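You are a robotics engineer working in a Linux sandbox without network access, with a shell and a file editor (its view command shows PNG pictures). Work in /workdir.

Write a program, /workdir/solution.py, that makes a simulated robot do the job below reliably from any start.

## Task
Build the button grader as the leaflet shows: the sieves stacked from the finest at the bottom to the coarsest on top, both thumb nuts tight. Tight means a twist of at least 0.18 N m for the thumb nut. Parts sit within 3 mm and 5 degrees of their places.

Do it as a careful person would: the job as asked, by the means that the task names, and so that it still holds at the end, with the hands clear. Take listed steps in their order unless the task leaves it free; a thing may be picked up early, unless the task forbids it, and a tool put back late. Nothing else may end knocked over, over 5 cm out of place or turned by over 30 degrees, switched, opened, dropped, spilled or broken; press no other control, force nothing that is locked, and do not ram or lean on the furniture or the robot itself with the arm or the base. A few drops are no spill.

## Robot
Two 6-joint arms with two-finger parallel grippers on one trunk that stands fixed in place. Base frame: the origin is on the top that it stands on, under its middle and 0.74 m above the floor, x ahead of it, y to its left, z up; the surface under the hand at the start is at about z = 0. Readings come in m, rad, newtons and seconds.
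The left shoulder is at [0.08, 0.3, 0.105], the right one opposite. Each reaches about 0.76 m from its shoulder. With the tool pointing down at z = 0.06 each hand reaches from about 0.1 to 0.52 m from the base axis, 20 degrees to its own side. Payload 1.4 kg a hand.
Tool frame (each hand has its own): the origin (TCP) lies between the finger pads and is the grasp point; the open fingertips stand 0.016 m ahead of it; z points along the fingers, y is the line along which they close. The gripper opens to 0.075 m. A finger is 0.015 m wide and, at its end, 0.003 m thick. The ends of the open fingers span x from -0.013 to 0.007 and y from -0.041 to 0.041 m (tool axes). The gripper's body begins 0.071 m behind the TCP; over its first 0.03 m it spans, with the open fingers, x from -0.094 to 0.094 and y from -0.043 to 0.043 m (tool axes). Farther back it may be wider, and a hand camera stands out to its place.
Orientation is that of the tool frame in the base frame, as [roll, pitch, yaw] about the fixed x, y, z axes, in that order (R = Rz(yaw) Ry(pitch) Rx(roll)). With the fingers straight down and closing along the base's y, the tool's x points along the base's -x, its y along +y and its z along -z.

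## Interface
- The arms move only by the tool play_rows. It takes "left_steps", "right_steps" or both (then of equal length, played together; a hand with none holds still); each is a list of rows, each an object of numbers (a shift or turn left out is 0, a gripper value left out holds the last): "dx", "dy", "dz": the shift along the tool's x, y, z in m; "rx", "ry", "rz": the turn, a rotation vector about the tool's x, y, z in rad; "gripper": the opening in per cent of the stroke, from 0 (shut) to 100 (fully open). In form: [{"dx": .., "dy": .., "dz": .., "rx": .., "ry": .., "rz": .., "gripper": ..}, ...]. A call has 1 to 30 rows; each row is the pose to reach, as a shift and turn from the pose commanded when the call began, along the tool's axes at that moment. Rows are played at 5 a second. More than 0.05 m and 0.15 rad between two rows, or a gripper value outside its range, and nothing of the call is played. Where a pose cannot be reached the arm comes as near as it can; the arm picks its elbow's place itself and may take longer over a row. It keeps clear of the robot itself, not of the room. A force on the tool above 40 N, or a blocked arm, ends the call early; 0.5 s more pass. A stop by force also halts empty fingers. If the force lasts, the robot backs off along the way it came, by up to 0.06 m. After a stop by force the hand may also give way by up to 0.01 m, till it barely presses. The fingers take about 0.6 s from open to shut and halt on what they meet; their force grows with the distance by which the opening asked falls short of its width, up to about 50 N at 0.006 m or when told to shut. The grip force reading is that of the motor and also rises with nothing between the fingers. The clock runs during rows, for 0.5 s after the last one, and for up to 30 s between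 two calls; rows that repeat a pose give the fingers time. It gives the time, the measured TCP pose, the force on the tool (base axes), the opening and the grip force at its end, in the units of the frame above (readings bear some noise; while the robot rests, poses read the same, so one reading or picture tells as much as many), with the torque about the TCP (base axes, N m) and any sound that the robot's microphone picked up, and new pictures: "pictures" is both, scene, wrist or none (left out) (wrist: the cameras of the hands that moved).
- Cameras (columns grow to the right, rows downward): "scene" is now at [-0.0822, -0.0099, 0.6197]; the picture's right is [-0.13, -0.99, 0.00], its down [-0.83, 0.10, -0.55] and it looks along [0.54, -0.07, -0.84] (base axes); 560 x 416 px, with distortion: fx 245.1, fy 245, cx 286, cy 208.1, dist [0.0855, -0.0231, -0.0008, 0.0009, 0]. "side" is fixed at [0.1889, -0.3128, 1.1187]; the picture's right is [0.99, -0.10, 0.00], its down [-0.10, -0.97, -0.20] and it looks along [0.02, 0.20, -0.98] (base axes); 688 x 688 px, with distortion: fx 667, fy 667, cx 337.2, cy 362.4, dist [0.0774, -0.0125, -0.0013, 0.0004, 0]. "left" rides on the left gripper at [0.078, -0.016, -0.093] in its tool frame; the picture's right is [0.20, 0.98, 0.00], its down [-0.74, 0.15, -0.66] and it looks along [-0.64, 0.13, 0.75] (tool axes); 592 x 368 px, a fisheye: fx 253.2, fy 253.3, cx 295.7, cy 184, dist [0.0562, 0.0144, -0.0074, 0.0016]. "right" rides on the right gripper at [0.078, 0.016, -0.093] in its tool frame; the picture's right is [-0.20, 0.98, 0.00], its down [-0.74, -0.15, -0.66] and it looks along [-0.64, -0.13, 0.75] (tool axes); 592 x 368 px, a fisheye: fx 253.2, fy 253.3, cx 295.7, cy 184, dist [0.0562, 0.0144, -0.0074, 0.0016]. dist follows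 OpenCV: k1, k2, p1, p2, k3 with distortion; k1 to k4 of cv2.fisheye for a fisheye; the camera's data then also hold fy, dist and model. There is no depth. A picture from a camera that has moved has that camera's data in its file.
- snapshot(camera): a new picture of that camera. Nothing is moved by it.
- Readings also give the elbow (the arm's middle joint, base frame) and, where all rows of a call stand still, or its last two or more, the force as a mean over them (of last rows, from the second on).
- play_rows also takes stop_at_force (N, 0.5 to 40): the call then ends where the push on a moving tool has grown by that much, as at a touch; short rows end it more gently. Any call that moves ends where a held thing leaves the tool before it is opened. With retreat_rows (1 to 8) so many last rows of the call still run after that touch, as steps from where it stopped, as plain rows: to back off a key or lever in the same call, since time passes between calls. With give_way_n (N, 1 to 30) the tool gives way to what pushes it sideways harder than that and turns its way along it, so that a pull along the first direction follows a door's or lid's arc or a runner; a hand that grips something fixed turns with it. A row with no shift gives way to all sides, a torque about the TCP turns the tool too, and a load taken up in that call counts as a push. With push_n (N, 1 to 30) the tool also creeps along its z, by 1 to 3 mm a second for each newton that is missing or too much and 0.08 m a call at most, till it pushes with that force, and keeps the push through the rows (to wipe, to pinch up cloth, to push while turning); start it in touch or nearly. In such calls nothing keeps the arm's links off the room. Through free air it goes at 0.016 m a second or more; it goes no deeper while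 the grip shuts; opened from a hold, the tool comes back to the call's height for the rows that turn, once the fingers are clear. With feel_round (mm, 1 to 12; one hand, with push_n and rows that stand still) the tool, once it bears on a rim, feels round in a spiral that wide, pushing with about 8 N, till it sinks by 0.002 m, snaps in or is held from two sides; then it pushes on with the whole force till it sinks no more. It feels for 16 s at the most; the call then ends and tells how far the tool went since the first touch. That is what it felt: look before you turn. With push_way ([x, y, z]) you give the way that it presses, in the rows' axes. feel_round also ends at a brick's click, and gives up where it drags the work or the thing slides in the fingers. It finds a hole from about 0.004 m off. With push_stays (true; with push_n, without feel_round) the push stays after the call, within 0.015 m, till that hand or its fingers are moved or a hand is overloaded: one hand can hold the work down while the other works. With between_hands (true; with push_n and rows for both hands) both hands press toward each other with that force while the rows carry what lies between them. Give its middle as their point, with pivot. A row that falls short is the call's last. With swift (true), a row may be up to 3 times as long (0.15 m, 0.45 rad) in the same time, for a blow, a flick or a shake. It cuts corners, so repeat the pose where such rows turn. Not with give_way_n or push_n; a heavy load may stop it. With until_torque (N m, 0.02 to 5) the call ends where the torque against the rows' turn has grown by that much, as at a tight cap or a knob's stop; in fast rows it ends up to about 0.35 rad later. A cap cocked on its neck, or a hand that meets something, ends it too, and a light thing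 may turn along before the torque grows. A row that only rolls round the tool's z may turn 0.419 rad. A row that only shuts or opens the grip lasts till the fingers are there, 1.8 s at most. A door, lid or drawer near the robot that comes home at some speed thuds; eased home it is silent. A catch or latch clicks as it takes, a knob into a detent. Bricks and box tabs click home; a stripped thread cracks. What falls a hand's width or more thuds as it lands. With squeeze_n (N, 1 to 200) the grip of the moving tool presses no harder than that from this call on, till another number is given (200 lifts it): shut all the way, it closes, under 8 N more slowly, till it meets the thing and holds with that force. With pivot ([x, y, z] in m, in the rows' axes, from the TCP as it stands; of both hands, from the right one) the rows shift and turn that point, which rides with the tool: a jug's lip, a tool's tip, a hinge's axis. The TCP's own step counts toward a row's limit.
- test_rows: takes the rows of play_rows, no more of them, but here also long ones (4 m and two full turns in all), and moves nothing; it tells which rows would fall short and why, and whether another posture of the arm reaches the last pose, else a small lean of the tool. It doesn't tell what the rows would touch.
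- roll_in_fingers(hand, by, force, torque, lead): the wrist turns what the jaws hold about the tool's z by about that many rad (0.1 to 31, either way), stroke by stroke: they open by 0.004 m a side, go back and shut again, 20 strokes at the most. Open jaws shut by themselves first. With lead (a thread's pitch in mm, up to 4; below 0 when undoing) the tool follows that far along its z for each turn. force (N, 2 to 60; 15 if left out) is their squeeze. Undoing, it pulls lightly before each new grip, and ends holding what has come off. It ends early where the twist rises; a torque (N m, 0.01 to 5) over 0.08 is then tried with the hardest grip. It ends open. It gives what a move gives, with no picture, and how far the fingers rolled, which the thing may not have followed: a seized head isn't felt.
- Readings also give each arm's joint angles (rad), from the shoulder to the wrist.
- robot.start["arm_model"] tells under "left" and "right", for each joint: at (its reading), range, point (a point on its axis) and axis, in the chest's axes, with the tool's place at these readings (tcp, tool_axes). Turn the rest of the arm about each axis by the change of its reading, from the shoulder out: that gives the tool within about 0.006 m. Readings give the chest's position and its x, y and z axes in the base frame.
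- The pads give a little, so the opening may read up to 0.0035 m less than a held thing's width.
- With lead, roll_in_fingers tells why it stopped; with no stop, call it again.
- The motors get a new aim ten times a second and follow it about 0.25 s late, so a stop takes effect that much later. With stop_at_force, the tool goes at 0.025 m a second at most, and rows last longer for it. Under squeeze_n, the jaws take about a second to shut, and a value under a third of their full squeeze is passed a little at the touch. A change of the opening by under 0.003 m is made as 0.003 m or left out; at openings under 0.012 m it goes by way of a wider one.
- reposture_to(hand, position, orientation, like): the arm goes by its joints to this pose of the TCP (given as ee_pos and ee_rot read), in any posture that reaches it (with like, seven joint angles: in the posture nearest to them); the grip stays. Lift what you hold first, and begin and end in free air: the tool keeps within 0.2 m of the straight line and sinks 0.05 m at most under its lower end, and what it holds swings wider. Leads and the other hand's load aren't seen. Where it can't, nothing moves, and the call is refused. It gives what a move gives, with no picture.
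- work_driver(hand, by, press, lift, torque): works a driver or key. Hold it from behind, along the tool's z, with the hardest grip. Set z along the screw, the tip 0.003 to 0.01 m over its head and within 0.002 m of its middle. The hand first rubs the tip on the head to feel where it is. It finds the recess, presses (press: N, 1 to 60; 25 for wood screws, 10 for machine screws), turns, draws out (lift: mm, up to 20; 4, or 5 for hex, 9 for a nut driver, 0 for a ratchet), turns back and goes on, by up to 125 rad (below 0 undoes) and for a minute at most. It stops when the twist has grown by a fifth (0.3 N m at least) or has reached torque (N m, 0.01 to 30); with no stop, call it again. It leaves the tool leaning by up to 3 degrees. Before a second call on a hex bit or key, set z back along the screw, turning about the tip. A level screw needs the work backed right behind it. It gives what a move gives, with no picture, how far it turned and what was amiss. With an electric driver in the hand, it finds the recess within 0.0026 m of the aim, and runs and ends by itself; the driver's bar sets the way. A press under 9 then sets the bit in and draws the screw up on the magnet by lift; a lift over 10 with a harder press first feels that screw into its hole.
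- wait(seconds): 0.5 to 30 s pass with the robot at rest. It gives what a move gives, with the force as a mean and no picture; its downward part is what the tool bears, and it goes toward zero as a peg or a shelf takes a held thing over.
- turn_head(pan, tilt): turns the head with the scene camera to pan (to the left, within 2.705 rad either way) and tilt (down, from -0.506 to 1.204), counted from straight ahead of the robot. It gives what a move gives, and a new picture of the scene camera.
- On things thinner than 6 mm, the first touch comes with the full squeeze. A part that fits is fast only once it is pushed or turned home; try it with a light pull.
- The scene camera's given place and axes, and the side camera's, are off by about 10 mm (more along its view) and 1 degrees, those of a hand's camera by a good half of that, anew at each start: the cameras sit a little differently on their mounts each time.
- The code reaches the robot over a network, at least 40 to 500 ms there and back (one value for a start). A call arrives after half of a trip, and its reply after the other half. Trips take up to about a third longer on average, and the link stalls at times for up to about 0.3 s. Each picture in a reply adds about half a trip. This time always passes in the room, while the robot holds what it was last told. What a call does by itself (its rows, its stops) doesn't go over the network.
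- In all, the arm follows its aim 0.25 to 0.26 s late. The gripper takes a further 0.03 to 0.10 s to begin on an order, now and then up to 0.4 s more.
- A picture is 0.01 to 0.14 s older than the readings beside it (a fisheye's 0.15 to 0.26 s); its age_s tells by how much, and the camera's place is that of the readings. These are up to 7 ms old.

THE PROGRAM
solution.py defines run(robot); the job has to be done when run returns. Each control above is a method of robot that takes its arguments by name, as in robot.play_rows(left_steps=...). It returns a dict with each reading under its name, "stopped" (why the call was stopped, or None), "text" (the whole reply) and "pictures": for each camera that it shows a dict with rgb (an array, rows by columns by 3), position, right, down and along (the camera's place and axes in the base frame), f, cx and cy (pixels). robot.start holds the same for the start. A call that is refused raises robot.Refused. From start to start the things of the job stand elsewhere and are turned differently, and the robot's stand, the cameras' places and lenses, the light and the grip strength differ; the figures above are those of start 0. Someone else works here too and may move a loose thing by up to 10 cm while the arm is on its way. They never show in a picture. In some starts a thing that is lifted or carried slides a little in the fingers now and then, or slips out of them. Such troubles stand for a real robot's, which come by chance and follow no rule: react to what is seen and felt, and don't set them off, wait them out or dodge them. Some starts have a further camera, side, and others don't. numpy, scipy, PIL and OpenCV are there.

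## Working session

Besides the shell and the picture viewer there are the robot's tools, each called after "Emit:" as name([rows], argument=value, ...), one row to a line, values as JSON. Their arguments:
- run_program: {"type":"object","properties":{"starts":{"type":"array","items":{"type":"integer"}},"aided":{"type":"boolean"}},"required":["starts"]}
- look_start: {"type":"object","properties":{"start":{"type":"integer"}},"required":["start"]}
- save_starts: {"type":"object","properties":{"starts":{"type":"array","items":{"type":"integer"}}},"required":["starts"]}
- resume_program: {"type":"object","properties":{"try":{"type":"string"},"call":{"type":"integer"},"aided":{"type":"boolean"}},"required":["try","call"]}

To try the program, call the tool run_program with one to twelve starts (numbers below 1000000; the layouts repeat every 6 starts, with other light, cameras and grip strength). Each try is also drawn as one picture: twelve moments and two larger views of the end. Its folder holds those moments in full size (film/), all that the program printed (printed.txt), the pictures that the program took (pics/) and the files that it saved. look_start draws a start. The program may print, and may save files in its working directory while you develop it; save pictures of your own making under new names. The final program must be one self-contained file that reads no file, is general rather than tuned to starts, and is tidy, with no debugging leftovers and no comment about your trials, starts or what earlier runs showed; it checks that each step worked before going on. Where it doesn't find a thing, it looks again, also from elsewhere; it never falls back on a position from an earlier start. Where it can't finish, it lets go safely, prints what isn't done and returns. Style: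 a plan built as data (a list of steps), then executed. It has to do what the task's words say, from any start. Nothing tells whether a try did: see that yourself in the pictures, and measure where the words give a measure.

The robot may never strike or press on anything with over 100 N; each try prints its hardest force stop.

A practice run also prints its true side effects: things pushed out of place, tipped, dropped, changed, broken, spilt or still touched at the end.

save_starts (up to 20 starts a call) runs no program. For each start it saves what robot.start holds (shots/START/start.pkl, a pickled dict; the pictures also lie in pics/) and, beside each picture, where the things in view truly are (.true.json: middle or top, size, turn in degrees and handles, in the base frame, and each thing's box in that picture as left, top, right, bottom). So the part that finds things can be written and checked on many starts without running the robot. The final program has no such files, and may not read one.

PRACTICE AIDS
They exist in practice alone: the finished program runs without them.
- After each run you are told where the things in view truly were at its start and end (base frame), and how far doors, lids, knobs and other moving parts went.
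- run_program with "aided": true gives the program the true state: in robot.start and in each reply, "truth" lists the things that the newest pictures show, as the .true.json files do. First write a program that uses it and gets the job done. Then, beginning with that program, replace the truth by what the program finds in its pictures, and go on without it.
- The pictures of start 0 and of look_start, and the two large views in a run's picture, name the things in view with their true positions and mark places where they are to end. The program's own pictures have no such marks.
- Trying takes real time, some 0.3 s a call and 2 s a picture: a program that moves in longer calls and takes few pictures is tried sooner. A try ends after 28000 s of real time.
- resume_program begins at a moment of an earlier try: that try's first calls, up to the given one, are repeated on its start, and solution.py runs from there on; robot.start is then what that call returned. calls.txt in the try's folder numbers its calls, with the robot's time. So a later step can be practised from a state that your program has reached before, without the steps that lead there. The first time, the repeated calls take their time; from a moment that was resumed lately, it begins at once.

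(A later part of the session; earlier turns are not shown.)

Emit:
run_program(starts=[58,59,60,61,62,63,64,65,66,67,68,69])

```text
start 58: the program ran to its end; ended at 1819 s after 904 calls; force stops 0; side effects: none; picture: runs/034_start58/film.png
truly, at the start (base frame, m): grader base middle [0.327, 0.084, 0.118], turned -82.0 degrees; catch pan middle [0.145, 0.019, 0.013], turned -97.0 degrees; sieve middle [0.418, 0.41, 0.015], turned -117.0 degrees; sieve middle [0.171, -0.245, 0.015], turned -90.0 degrees; sieve middle [0.281, 0.279, 0.015], turned -88.0 degrees; sieve middle [0.49, -0.094, 0.015], turned -74.0 degrees; sieve middle [0.199, 0.406, 0.015], turned -82.0 degrees; sieve middle [0.418, 0.28, 0.015], turned -72.0 degrees; grader lid middle [0.427, -0.231, 0.014], turned -98.0 degrees; clamp bar middle [0.453, 0.088, 0.007], turned -92.0 degrees; rubber washer middle [0.361, 0.558, 0.005], turned -116.0 degrees; rubber washer middle [0.325, -0.284, 0.005], turned -111.0 degrees; thumb nut middle [0.263, 0.511, 0.009], turned -121.0 degrees; thumb nut middle [0.245, -0.355, 0.009], turned -121.0 degrees; leaflet middle [0.615, 0.366, 0.133], turned -94.0 degrees
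truly, at the end (base frame, m): grader base middle [0.327, 0.084, 0.118], turned -83.0 degrees; catch pan middle [0.326, 0.084, 0.022], turned -70.0 degrees; sieve middle [0.326, 0.084, 0.044], turned 148.0 degrees; sieve middle [0.326, 0.084, 0.068], turned -24.0 degrees; sieve middle [0.326, 0.083, 0.092], turned -79.0 degrees; sieve middle [0.326, 0.083, 0.116], turned -38.0 degrees; sieve middle [0.326, 0.084, 0.14], turned 168.0 degrees; sieve middle [0.327, 0.084, 0.164], turned -107.0 degrees; grader lid middle [0.327, 0.084, 0.187], turned -61.0 degrees; clamp bar middle [0.326, 0.084, 0.21], turned -83.0 degrees; rubber washer middle [0.316, 0.169, 0.221], turned 130.0 degrees; rubber washer middle [0.338, 0.0, 0.221], turned -22.0 degrees; thumb nut middle [0.316, 0.169, 0.235], turned -167.0 degrees; thumb nut middle [0.338, -0.001, 0.235], turned -21.0 degrees; leaflet middle [0.615, 0.366, 0.133], turned -94.0 degrees
truly, parts that move: light switch rocker turns from -7 (shut) to 7 (open) degrees: 7 at the start, 7 to 7 on the way, 7 at the end
The grader is built.

start 59: the program ran to its end; ended at 1780 s after 940 calls; force stops 0; side effects: none; picture: runs/034_start59/film.png
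truly, at the start (base frame, m): grader base middle [0.282, -0.072, 0.118], turned -91.0 degrees; catch pan middle [0.248, -0.253, 0.013], turned -96.0 degrees; sieve middle [0.368, 0.26, 0.015], turned -117.0 degrees; sieve middle [0.212, -0.4, 0.015], turned -100.0 degrees; sieve middle [0.228, 0.121, 0.015], turned -87.0 degrees; sieve middle [0.426, -0.24, 0.015], turned -75.0 degrees; sieve middle [0.224, 0.295, 0.015], turned -91.0 degrees; sieve middle [0.368, 0.13, 0.015], turned -72.0 degrees; grader lid middle [0.398, -0.384, 0.014], turned -72.0 degrees; clamp bar middle [0.398, -0.06, 0.007], turned -90.0 degrees; rubber washer middle [0.345, 0.406, 0.005], turned -60.0 degrees; rubber washer middle [0.394, -0.494, 0.005], turned -129.0 degrees; thumb nut middle [0.28, 0.383, 0.009], turned -71.0 degrees; thumb nut middle [0.315, -0.502, 0.009], turned -75.0 degrees; leaflet middle [0.548, 0.197, 0.133], turned -90.0 degrees
truly, at the end (base frame, m): grader base middle [0.281, -0.072, 0.118], turned -92.0 degrees; catch pan middle [0.281, -0.073, 0.022], turned -57.0 degrees; sieve middle [0.281, -0.073, 0.044], turned -152.0 degrees; sieve middle [0.281, -0.073, 0.068], turned 2.0 degrees; sieve middle [0.281, -0.072, 0.092], turned -87.0 degrees; sieve middle [0.28, -0.072, 0.116], turned -50.0 degrees; sieve middle [0.28, -0.072, 0.14], turned -170.0 degrees; sieve middle [0.28, -0.072, 0.164], turned -101.0 degrees; grader lid middle [0.281, -0.072, 0.187], turned -16.0 degrees; clamp bar middle [0.281, -0.072, 0.209], turned -91.0 degrees; rubber washer middle [0.284, 0.013, 0.221], turned -151.0 degrees; rubber washer middle [0.278, -0.159, 0.221], turned -29.0 degrees; thumb nut middle [0.283, 0.014, 0.235], turned -135.0 degrees; thumb nut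 middle [0.279, -0.158, 0.235], turned 10.0 degrees; leaflet middle [0.548, 0.197, 0.133], turned -90.0 degrees
truly, parts that move: light switch rocker turns from -7 (shut) to 7 (open) degrees: 7 at the start, 7 to 7 on the way, 7 at the end
Trying to set the pan into the ring: the pan is no longer where it was.
Trying to stack the yellow sieve: the yellow sieve does not sit right.
The grader is built.

start 60: the program ran to its end; ended at 1784 s after 926 calls; force stops 0; side effects: none; picture: runs/034_start60/film.png
truly, at the start (base frame, m): grader base middle [0.27, -0.057, 0.118], turned -90.0 degrees; catch pan middle [0.182, -0.241, 0.013], turned -84.0 degrees; sieve middle [0.368, 0.26, 0.015], turned -117.0 degrees; sieve middle [0.212, -0.414, 0.015], turned -89.0 degrees; sieve middle [0.233, 0.13, 0.015], turned -99.0 degrees; sieve middle [0.381, -0.248, 0.015], turned -93.0 degrees; sieve middle [0.214, 0.289, 0.015], turned -74.0 degrees; sieve middle [0.368, 0.13, 0.015], turned -72.0 degrees; grader lid middle [0.383, -0.391, 0.014], turned -82.0 degrees; clamp bar middle [0.41, -0.058, 0.007], turned -95.0 degrees; rubber washer middle [0.391, 0.391, 0.005], turned -82.0 degrees; rubber washer middle [0.48, -0.417, 0.005], turned -75.0 degrees; thumb nut middle [0.273, 0.393, 0.009], turned -114.0 degrees; thumb nut middle [0.231, -0.505, 0.009], turned -110.0 degrees; leaflet middle [0.569, 0.242, 0.133], turned -88.0 degrees
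truly, at the end (base frame, m): grader base middle [0.269, -0.057, 0.118], turned -90.0 degrees; catch pan middle [0.269, -0.057, 0.022], turned -26.0 degrees; sieve middle [0.268, -0.057, 0.044], turned -158.0 degrees; sieve middle [0.268, -0.056, 0.068], turned 15.0 degrees; sieve middle [0.269, -0.056, 0.092], turned -129.0 degrees; sieve middle [0.269, -0.057, 0.116], turned -52.0 degrees; sieve middle [0.269, -0.056, 0.14], turned -144.0 degrees; sieve middle [0.27, -0.056, 0.164], turned -99.0 degrees; grader lid middle [0.27, -0.055, 0.187], turned -22.0 degrees; clamp bar middle [0.27, -0.056, 0.21], turned -90.0 degrees; rubber washer middle [0.269, 0.029, 0.221], turned -179.0 degrees; rubber washer middle [0.269, -0.142, 0.221], turned 14.0 degrees; thumb nut middle [0.269, 0.029, 0.235], turned 159.0 degrees; thumb nut middle [0.27, -0.143, 0.235], turned -19.0 degrees; leaflet middle [0.569, 0.242, 0.133], turned -88.0 degrees
truly, parts that move: light switch rocker turns from -7 (shut) to 7 (open) degrees: 7 at the start, 7 to 7 on the way, 7 at the end
The grader is built.

start 61: the program ran to its end; ended at 1898 s after 919 calls; force stops 0; side effects: none; picture: runs/034_start61/film.png
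truly, at the start (base frame, m): grader base middle [0.246, -0.065, 0.118], turned -96.0 degrees; catch pan middle [0.212, -0.249, 0.013], turned -85.0 degrees; sieve middle [0.369, 0.258, 0.015], turned -111.0 degrees; sieve middle [0.223, -0.397, 0.015], turned -115.0 degrees; sieve middle [0.206, 0.129, 0.015], turned -90.0 degrees; sieve middle [0.407, -0.262, 0.015], turned -88.0 degrees; sieve middle [0.216, 0.269, 0.015], turned -89.0 degrees; sieve middle [0.368, 0.13, 0.015], turned -72.0 degrees; grader lid middle [0.366, -0.397, 0.014], turned -89.0 degrees; clamp bar middle [0.409, -0.083, 0.007], turned -96.0 degrees; rubber washer middle [0.369, 0.392, 0.005], turned -63.0 degrees; rubber washer middle [0.317, -0.476, 0.005], turned -95.0 degrees; thumb nut middle [0.28, 0.367, 0.009], turned -84.0 degrees; thumb nut middle [0.195, -0.517, 0.009], turned -121.0 degrees; leaflet middle [0.554, 0.213, 0.133], turned -90.0 degrees
truly, at the end (base frame, m): grader base middle [0.246, -0.065, 0.118], turned -96.0 degrees; catch pan middle [0.246, -0.065, 0.022], turned -47.0 degrees; sieve middle [0.246, -0.065, 0.044], turned -146.0 degrees; sieve middle [0.245, -0.065, 0.068], turned -5.0 degrees; sieve middle [0.245, -0.064, 0.092], turned -109.0 degrees; sieve middle [0.246, -0.064, 0.116], turned -53.0 degrees; sieve middle [0.246, -0.064, 0.14], turned -155.0 degrees; sieve middle [0.247, -0.064, 0.164], turned -91.0 degrees; grader lid middle [0.247, -0.064, 0.187], turned -22.0 degrees; clamp bar middle [0.246, -0.065, 0.21], turned -96.0 degrees; rubber washer middle [0.255, 0.02, 0.221], turned -174.0 degrees; rubber washer middle [0.238, -0.15, 0.221], turned -12.0 degrees; thumb nut middle [0.255, 0.021, 0.235], turned -148.0 degrees; thumb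 nut middle [0.237, -0.15, 0.235], turned -5.0 degrees; leaflet middle [0.554, 0.213, 0.133], turned -90.0 degrees
truly, parts that move: light switch rocker turns from -7 (shut) to 7 (open) degrees: 7 at the start, 7 to 7 on the way, 7 at the end
The grader is built.

start 62: the program ran to its end; ended at 1897 s after 922 calls; force stops 0; side effects: none; picture: runs/034_start62/film.png
truly, at the start (base frame, m): grader base middle [0.281, -0.058, 0.118], turned -89.0 degrees; catch pan middle [0.191, -0.259, 0.013], turned -67.0 degrees; sieve middle [0.368, 0.26, 0.015], turned -117.0 degrees; sieve middle [0.21, -0.407, 0.015], turned -95.0 degrees; sieve middle [0.217, 0.121, 0.015], turned -95.0 degrees; sieve middle [0.413, -0.253, 0.015], turned -77.0 degrees; sieve middle [0.18, 0.249, 0.015], turned -80.0 degrees; sieve middle [0.368, 0.13, 0.015], turned -72.0 degrees; grader lid middle [0.394, -0.392, 0.014], turned -94.0 degrees; clamp bar middle [0.446, -0.055, 0.007], turned -77.0 degrees; rubber washer middle [0.346, 0.388, 0.005], turned -84.0 degrees; rubber washer middle [0.492, -0.457, 0.005], turned -102.0 degrees; thumb nut middle [0.248, 0.367, 0.009], turned -75.0 degrees; thumb nut middle [0.304, -0.5, 0.009], turned -120.0 degrees; leaflet middle [0.576, 0.311, 0.133], turned -90.0 degrees
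truly, at the end (base frame, m): grader base middle [0.28, -0.057, 0.118], turned -89.0 degrees; catch pan middle [0.279, -0.058, 0.022], turned -9.0 degrees; sieve middle [0.279, -0.058, 0.044], turned -144.0 degrees; sieve middle [0.279, -0.058, 0.068], turned 23.0 degrees; sieve middle [0.279, -0.058, 0.092], turned -94.0 degrees; sieve middle [0.279, -0.058, 0.116], turned -32.0 degrees; sieve middle [0.279, -0.058, 0.14], turned -139.0 degrees; sieve middle [0.28, -0.057, 0.164], turned -99.0 degrees; grader lid middle [0.28, -0.057, 0.187], turned -34.0 degrees; clamp bar middle [0.279, -0.058, 0.209], turned -89.0 degrees; rubber washer middle [0.278, 0.029, 0.221], turned -177.0 degrees; rubber washer middle [0.282, -0.143, 0.221], turned -15.0 degrees; thumb nut middle [0.279, 0.029, 0.235], turned -165.0 degrees; thumb nut middle [0.281, -0.143, 0.235], turned -36.0 degrees; leaflet middle [0.576, 0.311, 0.133], turned -90.0 degrees
truly, parts that move: light switch rocker turns from -7 (shut) to 7 (open) degrees: 7 at the start, 7 to 7 on the way, 7 at the end
The grader is built.

start 63: the program ran to its end; ended at 1909 s after 926 calls; force stops 0; side effects: none; picture: runs/034_start63/film.png
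truly, at the start (base frame, m): grader base middle [0.235, -0.069, 0.118], turned -93.0 degrees; catch pan middle [0.207, -0.255, 0.013], turned -96.0 degrees; sieve middle [0.368, 0.26, 0.015], turned -117.0 degrees; sieve middle [0.21, -0.388, 0.015], turned -101.0 degrees; sieve middle [0.233, 0.13, 0.015], turned -99.0 degrees; sieve middle [0.505, -0.119, 0.015], turned -107.0 degrees; sieve middle [0.219, 0.296, 0.015], turned -76.0 degrees; sieve middle [0.373, 0.131, 0.015], turned -76.0 degrees; grader lid middle [0.37, -0.364, 0.014], turned -63.0 degrees; clamp bar middle [0.383, -0.15, 0.007], turned -91.0 degrees; rubber washer middle [0.383, 0.36, 0.005], turned -91.0 degrees; rubber washer middle [0.523, -0.388, 0.005], turned -124.0 degrees; thumb nut middle [0.326, 0.399, 0.009], turned -83.0 degrees; thumb nut middle [0.2, -0.483, 0.009], turned -76.0 degrees; leaflet middle [0.556, 0.263, 0.133], turned -90.0 degrees
truly, at the end (base frame, m): grader base middle [0.235, -0.069, 0.118], turned -93.0 degrees; catch pan middle [0.235, -0.069, 0.022], turned -57.0 degrees; sieve middle [0.234, -0.068, 0.044], turned -162.0 degrees; sieve middle [0.234, -0.069, 0.068], turned -3.0 degrees; sieve middle [0.234, -0.069, 0.092], turned -101.0 degrees; sieve middle [0.234, -0.069, 0.116], turned -83.0 degrees; sieve middle [0.234, -0.069, 0.14], turned -154.0 degrees; sieve middle [0.234, -0.069, 0.164], turned -107.0 degrees; grader lid middle [0.234, -0.069, 0.187], turned 6.0 degrees; clamp bar middle [0.235, -0.069, 0.209], turned -93.0 degrees; rubber washer middle [0.241, 0.017, 0.221], turned -172.0 degrees; rubber washer middle [0.231, -0.156, 0.221], turned -38.0 degrees; thumb nut middle [0.24, 0.017, 0.235], turned -150.0 degrees; thumb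 nut middle [0.23, -0.155, 0.235], turned 55.0 degrees; leaflet middle [0.556, 0.263, 0.133], turned -90.0 degrees
truly, parts that move: light switch rocker turns from -7 (shut) to 7 (open) degrees: 7 at the start, 7 to 7 on the way, 7 at the end
The grader is built.

start 64: the program ran to its end; ended at 2215 s after 987 calls; force stops 0; side effects: none; picture: runs/034_start64/film.png
truly, at the start (base frame, m): grader base middle [0.327, 0.084, 0.118], turned -82.0 degrees; catch pan middle [0.145, 0.019, 0.013], turned -97.0 degrees; sieve middle [0.418, 0.41, 0.015], turned -117.0 degrees; sieve middle [0.171, -0.245, 0.015], turned -90.0 degrees; sieve middle [0.281, 0.279, 0.015], turned -88.0 degrees; sieve middle [0.49, -0.094, 0.015], turned -74.0 degrees; sieve middle [0.199, 0.406, 0.015], turned -82.0 degrees; sieve middle [0.418, 0.28, 0.015], turned -72.0 degrees; grader lid middle [0.427, -0.231, 0.014], turned -98.0 degrees; clamp bar middle [0.453, 0.088, 0.007], turned -92.0 degrees; rubber washer middle [0.361, 0.558, 0.005], turned -116.0 degrees; rubber washer middle [0.325, -0.284, 0.005], turned -111.0 degrees; thumb nut middle [0.263, 0.511, 0.009], turned -121.0 degrees; thumb nut middle [0.245, -0.355, 0.009], turned -121.0 degrees; leaflet middle [0.615, 0.366, 0.133], turned -94.0 degrees
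truly, at the end (base frame, m): grader base middle [0.327, 0.084, 0.118], turned -82.0 degrees; catch pan middle [0.327, 0.084, 0.022], turned -71.0 degrees; sieve middle [0.326, 0.084, 0.044], turned 149.0 degrees; sieve middle [0.327, 0.084, 0.068], turned -20.0 degrees; sieve middle [0.327, 0.085, 0.092], turned -78.0 degrees; sieve middle [0.327, 0.085, 0.116], turned -38.0 degrees; sieve middle [0.327, 0.085, 0.14], turned 167.0 degrees; sieve middle [0.327, 0.084, 0.164], turned -109.0 degrees; grader lid middle [0.327, 0.084, 0.187], turned -60.0 degrees; clamp bar middle [0.327, 0.085, 0.21], turned -83.0 degrees; rubber washer middle [0.315, 0.17, 0.221], turned 129.0 degrees; rubber washer middle [0.339, -0.001, 0.221], turned -24.0 degrees; thumb nut middle [0.316, 0.169, 0.235], turned -169.0 degrees; thumb nut middle [0.339, -0.001, 0.235], turned -21.0 degrees; leaflet middle [0.615, 0.366, 0.133], turned -94.0 degrees
truly, parts that move: light switch rocker turns from -7 (shut) to 7 (open) degrees: 7 at the start, 7 to 7 on the way, 7 at the end
The grader is built.

start 65: the program ran to its end; ended at 1743 s after 945 calls; force stops 0; side effects: none; picture: runs/034_start65/film.png
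truly, at the start (base frame, m): grader base middle [0.282, -0.072, 0.118], turned -91.0 degrees; catch pan middle [0.248, -0.253, 0.013], turned -96.0 degrees; sieve middle [0.368, 0.26, 0.015], turned -117.0 degrees; sieve middle [0.212, -0.4, 0.015], turned -100.0 degrees; sieve middle [0.228, 0.121, 0.015], turned -87.0 degrees; sieve middle [0.426, -0.24, 0.015], turned -75.0 degrees; sieve middle [0.224, 0.295, 0.015], turned -91.0 degrees; sieve middle [0.368, 0.13, 0.015], turned -72.0 degrees; grader lid middle [0.398, -0.384, 0.014], turned -72.0 degrees; clamp bar middle [0.398, -0.06, 0.007], turned -90.0 degrees; rubber washer middle [0.345, 0.406, 0.005], turned -60.0 degrees; rubber washer middle [0.394, -0.494, 0.005], turned -129.0 degrees; thumb nut middle [0.28, 0.383, 0.009], turned -71.0 degrees; thumb nut middle [0.315, -0.502, 0.009], turned -75.0 degrees; leaflet middle [0.548, 0.197, 0.133], turned -90.0 degrees
truly, at the end (base frame, m): grader base middle [0.281, -0.072, 0.118], turned -91.0 degrees; catch pan middle [0.281, -0.072, 0.022], turned -7.0 degrees; sieve middle [0.28, -0.072, 0.044], turned -146.0 degrees; sieve middle [0.28, -0.072, 0.068], turned 1.0 degrees; sieve middle [0.28, -0.072, 0.092], turned -87.0 degrees; sieve middle [0.28, -0.071, 0.116], turned -50.0 degrees; sieve middle [0.28, -0.071, 0.14], turned -168.0 degrees; sieve middle [0.281, -0.071, 0.164], turned -116.0 degrees; grader lid middle [0.281, -0.071, 0.187], turned -15.0 degrees; clamp bar middle [0.281, -0.072, 0.209], turned -91.0 degrees; rubber washer middle [0.283, 0.014, 0.221], turned -151.0 degrees; rubber washer middle [0.28, -0.158, 0.221], turned -33.0 degrees; thumb nut middle [0.283, 0.014, 0.235], turned -134.0 degrees; thumb nut middle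 [0.279, -0.158, 0.235], turned 9.0 degrees; leaflet middle [0.548, 0.197, 0.133], turned -90.0 degrees
truly, parts that move: light switch rocker turns from -7 (shut) to 7 (open) degrees: 7 at the start, 7 to 7 on the way, 7 at the end
Trying to set the pan into the ring: the pan is no longer where it was.
The grader is built.

start 66: the program ran to its end; ended at 1741 s after 931 calls; force stops 0; side effects: none; picture: runs/034_start66/film.png
truly, at the start (base frame, m): grader base middle [0.27, -0.057, 0.118], turned -90.0 degrees; catch pan middle [0.182, -0.241, 0.013], turned -84.0 degrees; sieve middle [0.368, 0.26, 0.015], turned -117.0 degrees; sieve middle [0.212, -0.414, 0.015], turned -89.0 degrees; sieve middle [0.233, 0.13, 0.015], turned -99.0 degrees; sieve middle [0.381, -0.248, 0.015], turned -93.0 degrees; sieve middle [0.214, 0.289, 0.015], turned -74.0 degrees; sieve middle [0.368, 0.13, 0.015], turned -72.0 degrees; grader lid middle [0.383, -0.391, 0.014], turned -82.0 degrees; clamp bar middle [0.41, -0.058, 0.007], turned -95.0 degrees; rubber washer middle [0.391, 0.391, 0.005], turned -82.0 degrees; rubber washer middle [0.48, -0.417, 0.005], turned -75.0 degrees; thumb nut middle [0.273, 0.393, 0.009], turned -114.0 degrees; thumb nut middle [0.231, -0.505, 0.009], turned -110.0 degrees; leaflet middle [0.569, 0.242, 0.133], turned -88.0 degrees
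truly, at the end (base frame, m): grader base middle [0.269, -0.057, 0.118], turned -90.0 degrees; catch pan middle [0.269, -0.056, 0.022], turned -26.0 degrees; sieve middle [0.268, -0.056, 0.044], turned -145.0 degrees; sieve middle [0.268, -0.057, 0.068], turned 15.0 degrees; sieve middle [0.268, -0.057, 0.092], turned -159.0 degrees; sieve middle [0.268, -0.057, 0.116], turned -49.0 degrees; sieve middle [0.269, -0.057, 0.14], turned -146.0 degrees; sieve middle [0.269, -0.057, 0.164], turned -101.0 degrees; grader lid middle [0.269, -0.057, 0.187], turned -22.0 degrees; clamp bar middle [0.269, -0.056, 0.21], turned -90.0 degrees; rubber washer middle [0.269, 0.03, 0.221], turned -176.0 degrees; rubber washer middle [0.269, -0.143, 0.221], turned 16.0 degrees; thumb nut middle [0.269, 0.029, 0.235], turned 157.0 degrees; thumb nut middle [0.27, -0.143, 0.235], turned -16.0 degrees; leaflet middle [0.569, 0.242, 0.133], turned -88.0 degrees
truly, parts that move: light switch rocker turns from -7 (shut) to 7 (open) degrees: 7 at the start, 7 to 7 on the way, 7 at the end
Trying to stack the white sieve: the white sieve is no longer where it was.
Trying to start the right nut: the right nut is no longer seen in the fingers.
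The grader is built.

start 67: the program ran to its end; ended at 1735 s after 908 calls; force stops 0; side effects: none; picture: runs/034_start67/film.png
truly, at the start (base frame, m): grader base middle [0.246, -0.065, 0.118], turned -96.0 degrees; catch pan middle [0.212, -0.249, 0.013], turned -85.0 degrees; sieve middle [0.369, 0.258, 0.015], turned -111.0 degrees; sieve middle [0.223, -0.397, 0.015], turned -115.0 degrees; sieve middle [0.206, 0.129, 0.015], turned -90.0 degrees; sieve middle [0.407, -0.262, 0.015], turned -88.0 degrees; sieve middle [0.216, 0.269, 0.015], turned -89.0 degrees; sieve middle [0.368, 0.13, 0.015], turned -72.0 degrees; grader lid middle [0.366, -0.397, 0.014], turned -89.0 degrees; clamp bar middle [0.409, -0.083, 0.007], turned -96.0 degrees; rubber washer middle [0.369, 0.392, 0.005], turned -63.0 degrees; rubber washer middle [0.317, -0.476, 0.005], turned -95.0 degrees; thumb nut middle [0.28, 0.367, 0.009], turned -84.0 degrees; thumb nut middle [0.195, -0.517, 0.009], turned -121.0 degrees; leaflet middle [0.554, 0.213, 0.133], turned -90.0 degrees
truly, at the end (base frame, m): grader base middle [0.246, -0.065, 0.118], turned -96.0 degrees; catch pan middle [0.246, -0.065, 0.022], turned -43.0 degrees; sieve middle [0.245, -0.065, 0.044], turned -158.0 degrees; sieve middle [0.245, -0.065, 0.068], turned -5.0 degrees; sieve middle [0.245, -0.065, 0.092], turned -109.0 degrees; sieve middle [0.244, -0.065, 0.116], turned -54.0 degrees; sieve middle [0.245, -0.064, 0.14], turned -156.0 degrees; sieve middle [0.245, -0.064, 0.164], turned -92.0 degrees; grader lid middle [0.246, -0.064, 0.187], turned -22.0 degrees; clamp bar middle [0.246, -0.065, 0.21], turned -95.0 degrees; rubber washer middle [0.254, 0.021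, 0.221], turned -158.0 degrees; rubber washer middle [0.238, -0.15, 0.221], turned -29.0 degrees; thumb nut middle [0.255, 0.021, 0.235], turned -147.0 degrees; thumb nut middle [0.238, -0.15, 0.235], turned -10.0 degrees; leaflet middle [0.554, 0.213, 0.133], turned -90.0 degrees
truly, parts that move: light switch rocker turns from -7 (shut) to 7 (open) degrees: 7 at the start, 7 to 7 on the way, 7 at the end
The grader is built.

start 68: the program ran to its end; ended at 1798 s after 881 calls; force stops 0; side effects: none; picture: runs/034_start68/film.png
truly, at the start (base frame, m): grader base middle [0.281, -0.058, 0.118], turned -89.0 degrees; catch pan middle [0.191, -0.259, 0.013], turned -67.0 degrees; sieve middle [0.368, 0.26, 0.015], turned -117.0 degrees; sieve middle [0.21, -0.407, 0.015], turned -95.0 degrees; sieve middle [0.217, 0.121, 0.015], turned -95.0 degrees; sieve middle [0.413, -0.253, 0.015], turned -77.0 degrees; sieve middle [0.18, 0.249, 0.015], turned -80.0 degrees; sieve middle [0.368, 0.13, 0.015], turned -72.0 degrees; grader lid middle [0.394, -0.392, 0.014], turned -94.0 degrees; clamp bar middle [0.446, -0.055, 0.007], turned -77.0 degrees; rubber washer middle [0.346, 0.388, 0.005], turned -84.0 degrees; rubber washer middle [0.492, -0.457, 0.005], turned -102.0 degrees; thumb nut middle [0.248, 0.367, 0.009], turned -75.0 degrees; thumb nut middle [0.304, -0.5, 0.009], turned -120.0 degrees; leaflet middle [0.576, 0.311, 0.133], turned -90.0 degrees
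truly, at the end (base frame, m): grader base middle [0.28, -0.058, 0.118], turned -88.0 degrees; catch pan middle [0.279, -0.058, 0.022], turned -9.0 degrees; sieve middle [0.279, -0.058, 0.044], turned -145.0 degrees; sieve middle [0.279, -0.058, 0.068], turned 25.0 degrees; sieve middle [0.279, -0.058, 0.092], turned -95.0 degrees; sieve middle [0.279, -0.058, 0.116], turned -32.0 degrees; sieve middle [0.28, -0.058, 0.14], turned -138.0 degrees; sieve middle [0.28, -0.057, 0.164], turned -84.0 degrees; grader lid middle [0.28, -0.057, 0.187], turned -35.0 degrees; clamp bar middle [0.28, -0.058, 0.21], turned -88.0 degrees; rubber washer middle [0.277, 0.028, 0.221], turned -177.0 degrees; rubber washer middle [0.283, -0.144, 0.221], turned -13.0 degrees; thumb nut middle [0.277, 0.028, 0.235], turned -166.0 degrees; thumb nut middle [0.282, -0.144, 0.235], turned -25.0 degrees; leaflet middle [0.576, 0.311, 0.133], turned -90.0 degrees
truly, parts that move: light switch rocker turns from -7 (shut) to 7 (open) degrees: 7 at the start, 7 to 7 on the way, 7 at the end
The grader is built.

start 69: the program ran to its end; ended at 1777 s after 871 calls; force stops 0; side effects: none; picture: runs/034_start69/film.png
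truly, at the start (base frame, m): grader base middle [0.235, -0.069, 0.118], turned -93.0 degrees; catch pan middle [0.207, -0.255, 0.013], turned -96.0 degrees; sieve middle [0.368, 0.26, 0.015], turned -117.0 degrees; sieve middle [0.21, -0.388, 0.015], turned -101.0 degrees; sieve middle [0.233, 0.13, 0.015], turned -99.0 degrees; sieve middle [0.505, -0.119, 0.015], turned -107.0 degrees; sieve middle [0.219, 0.296, 0.015], turned -76.0 degrees; sieve middle [0.373, 0.131, 0.015], turned -76.0 degrees; grader lid middle [0.37, -0.364, 0.014], turned -63.0 degrees; clamp bar middle [0.383, -0.15, 0.007], turned -91.0 degrees; rubber washer middle [0.383, 0.36, 0.005], turned -91.0 degrees; rubber washer middle [0.523, -0.388, 0.005], turned -124.0 degrees; thumb nut middle [0.326, 0.399, 0.009], turned -83.0 degrees; thumb nut middle [0.2, -0.483, 0.009], turned -76.0 degrees; leaflet middle [0.556, 0.263, 0.133], turned -90.0 degrees
truly, at the end (base frame, m): grader base middle [0.235, -0.069, 0.118], turned -93.0 degrees; catch pan middle [0.234, -0.069, 0.022], turned -57.0 degrees; sieve middle [0.234, -0.068, 0.044], turned -164.0 degrees; sieve middle [0.234, -0.069, 0.068], turned -1.0 degrees; sieve middle [0.234, -0.069, 0.092], turned -100.0 degrees; sieve middle [0.234, -0.069, 0.116], turned -84.0 degrees; sieve middle [0.234, -0.069, 0.14], turned -154.0 degrees; sieve middle [0.233, -0.069, 0.164], turned -109.0 degrees; grader lid middle [0.234, -0.069, 0.187], turned 6.0 degrees; clamp bar middle [0.235, -0.07, 0.209], turned -93.0 degrees; rubber washer middle [0.24, 0.016, 0.221], turned -177.0 degrees; rubber washer middle [0.23, -0.154, 0.221], turned -68.0 degrees; thumb nut middle [0.24, 0.017, 0.235], turned -152.0 degrees; thumb nut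 middle [0.23, -0.155, 0.235], turned 54.0 degrees; leaflet middle [0.556, 0.263, 0.133], turned -90.0 degrees
truly, parts that move: light switch rocker turns from -7 (shut) to 7 (open) degrees: 7 at the start, 7 to 7 on the way, 7 at the end
Trying to stack the yellow sieve: the yellow sieve is no longer where it was.
The grader is built.
```

View /workdir/runs/034_start66/film.png

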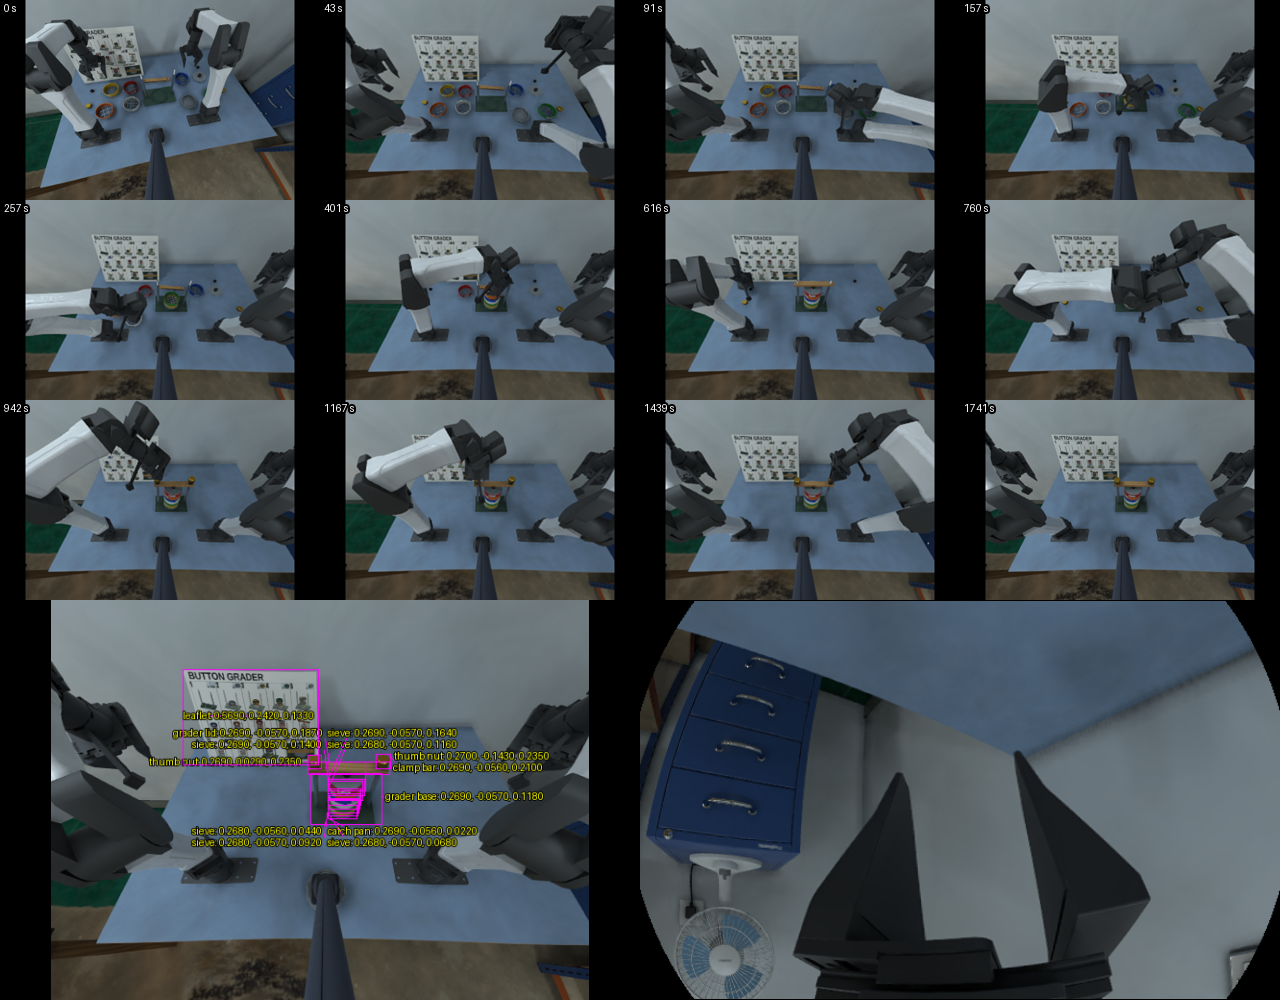

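```bash
cd /workdir; ls runs/034_start66 runs/034_start66/film; cat runs/034_start66/printed.txt; head -5 runs/034_start66/calls.txt | cut -c1-250; for r in runs/034_*; do echo $r $(grep -ciE 'left the tool|thud|stopped|crack' $r/calls.txt); done; grep -iE 'left the tool|thud|stopped|crack' runs/034_*/calls.txt | cut -c1-260 | head -30
```

```text
runs/034_start66:
calls.txt
film
film.png
pics
printed.txt
solution.py

runs/034_start66/film:
00_0s.png
01_43s.png
02_91s.png
03_157s.png
04_257s.png
05_401s.png
06_616s.png
07_760s.png
08_942s.png
09_1167s.png
10_1439s.png
11_1741s.png
Trying to stack the white sieve: the white sieve is no longer where it was.
Trying to start the right nut: the right nut is no longer seen in the fingers.
The grader is built.
1 2.9 s play_rows
2 5.5 s play_rows
3 7.3 s play_rows
4 8.4 s wait
5 8.5 s snapshot
runs/034_start58 0
runs/034_start59 0
runs/034_start60 0
runs/034_start61 0
runs/034_start62 0
runs/034_start63 0
runs/034_start64 0
runs/034_start65 0
runs/034_start66 0
runs/034_start67 0
runs/034_start68 0
runs/034_start69 0
```

```bash
cd /workdir && ls runs/034_start66/pics | grep png | wc -l; python3 - <<'EOF'
import re,glob,json
calls=[l.split() for l in open('/workdir/runs/034_start66/calls.txt')]
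snaps=[(int(c[0]),float(c[1])) for c in calls if c[3]=='snapshot']
fs=sorted(f.split('/')[-1] for f in glob.glob('/workdir/runs/034_start66/pics/*.png'))
print(len(snaps),len(fs),fs[:8])
fs=[f for f in fs if not f.startswith('000_')]
for (c,t),f in zip(snaps,fs[1:] if len(fs)==len(snaps)+1 else fs):
    if 780<t<960: print(c,t,f,end=' | ')
EOF
cat dev/pm.py
```

```text
227
222 227 ['000_left.png', '000_right.png', '000_scene.png', '000_side.png', '006_left.png', '010_left.png', '016_right.png', '020_right.png']
487 780.3 537_left.png | 490 783.2 540_left.png | 496 791.5 546_left.png | 499 798.5 549_left.png | 502 805.5 553_right.png | 505 808.9 556_left.png | 506 810.0 557_right.png | 510 814.6 561_left.png | 511 815.6 562_right.png | 517 829.6 568_left.png | 520 833.8 571_left.png | 525 847.3 577_right.png | 528 850.6 580_right.png | 531 853.4 583_right.png | 537 863.4 589_right.png | 540 868.9 592_right.png | 543 872.2 595_right.png | 546 875.1 598_right.png | 552 883.8 604_right.png | 556 893.0 609_right.png | 559 900.8 612_left.png | 562 904.5 615_right.png | 563 905.4 616_left.png | 567 910.2 620_right.png | 568 911.2 621_left.png | 574 926.3 627_right.png | 577 930.2 630_right.png | 582 943.3 636_left.png | 586 949.8 640_left.png | import sys,glob,cv2,numpy as np,json
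run=sys.argv[1]; cols=int(sys.argv[2]); ims=[]
for n in sys.argv[3:]:
    f=glob.glob(f'/workdir/runs/{run}/pics/{int(n):03d}_*.png')[0]; im=cv2.imread(f)
    im=cv2.resize(im[20:368,100:500],None,fx=1.25,fy=1.25,interpolation=cv2.INTER_CUBIC)
    im=(255*(im/255.)**0.75).astype(np.uint8)
    cv2.putText(im,f.split('/')[-1][:-4],(5,22),0,0.7,(0,255,255),2); ims.append(im)
while len(ims)%cols: ims.append(0*ims[0])
cv2.imwrite('/workdir/view/m.png',np.vstack([np.hstack(ims[i:i+cols]) for i in range(0,len(ims),cols)]))
```

```bash
cd /workdir && python3 dev/pm.py 034_start66 3 583 589 592 595 598 604 && cp view/m.png view/m1.png; python3 - <<'EOF'
import glob
calls=[l.split() for l in open('/workdir/runs/034_start59/calls.txt')]
snaps=[(int(c[0]),float(c[1])) for c in calls if c[3]=='snapshot']
fs=sorted(f.split('/')[-1] for f in glob.glob('/workdir/runs/034_start59/pics/*.png'))
fs=[f for f in fs if not f.startswith('000_')]
for (c,t),f in zip(snaps,fs[1:]):
    if 90<t<280: print(c,t,f,end=' | ')
EOF
```

```text
45 90.8 058_right.png | 48 94.3 061_right.png | 51 97.5 065_right.png | 56 104.9 071_right.png | 59 110.5 075_right.png | 62 113.5 078_right.png | 66 117.8 083_right.png | 71 123.4 089_right.png | 74 126.9 092_right.png | 80 144.1 1000_right.png | 83 147.5 100_left.png | 86 150.7 104_left.png | 90 156.3 107_left.png | 93 163.9 112_left.png | 96 167.5 115_left.png | 99 171.3 119_left.png | 105 178.7 122_left.png | 108 182.4 129_left.png | 114 202.1 132_left.png | 117 205.7 140_right.png | 120 208.7 143_right.png | 124 214.6 146_right.png | 127 217.7 151_right.png | 130 220.8 154_right.png | 134 225.1 157_right.png | 141 233.3 162_right.png | 144 236.9 169_right.png | 149 250.7 172_right.png | 152 253.8 179_right.png | 155 256.7 182_right.png | 162 266.5 185_right.png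 | 166 279.7 193_right.png | 
```

View /workdir/view/m1.png

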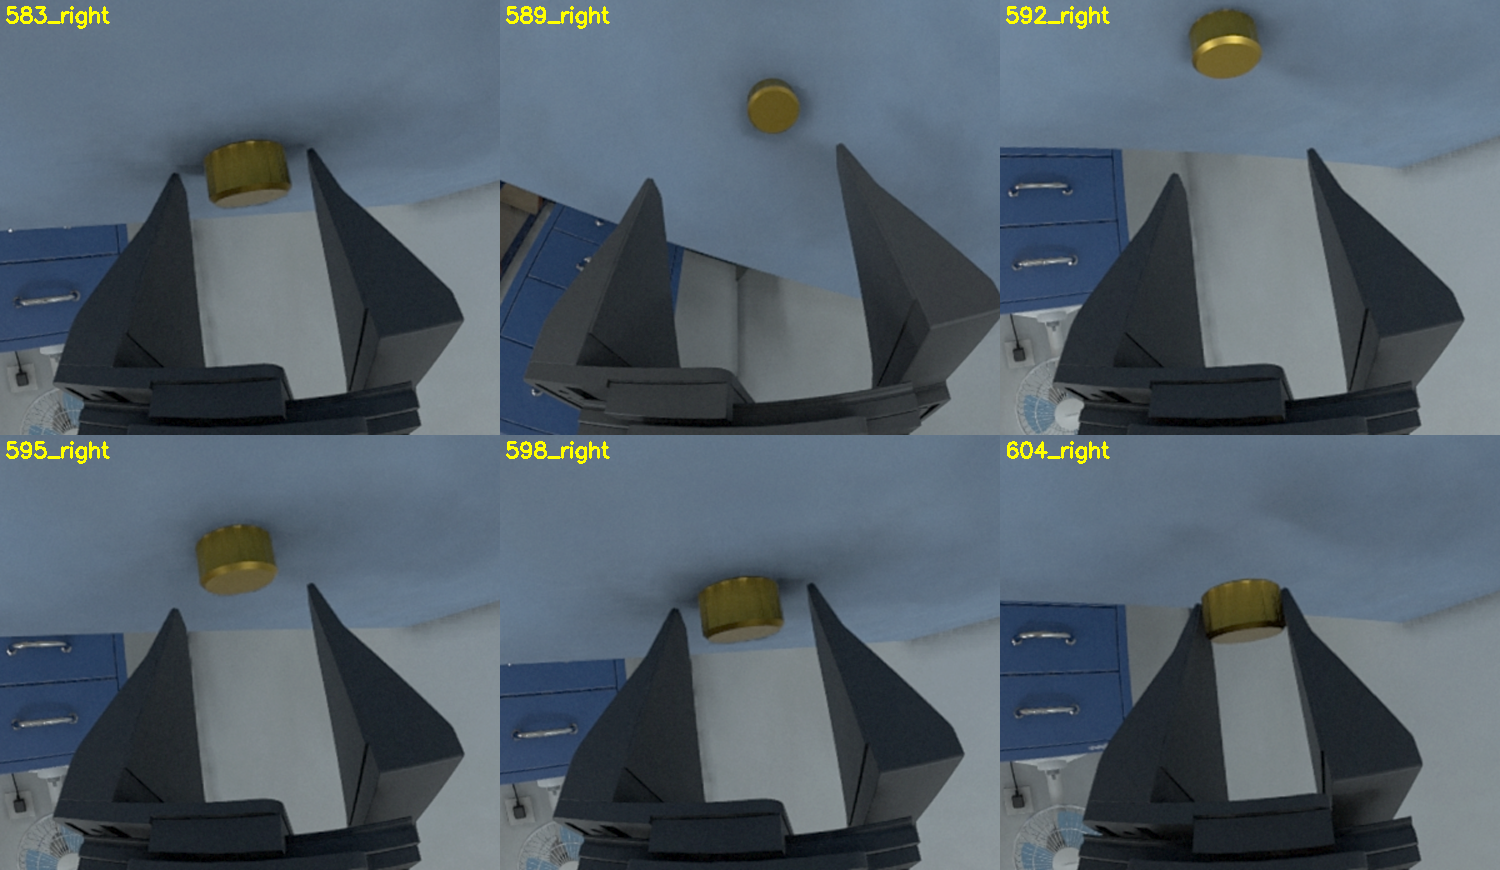

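```bash
cd /workdir && ls runs/034_start59/pics | grep png | sort -n | sed -n 20,45p | tr '\n' ' '; python3 dev/pm.py 034_start59 3 115 119 122 129 132 140
```

```text
065_right.png 071_right.png 075_right.png 078_right.png 083_right.png 089_right.png 092_right.png 100_left.png 104_left.png 107_left.png 112_left.png 115_left.png 119_left.png 122_left.png 129_left.png 132_left.png 140_right.png 143_right.png 146_right.png 151_right.png 154_right.png 157_right.png 162_right.png 169_right.png 172_right.png 179_right.png 
```

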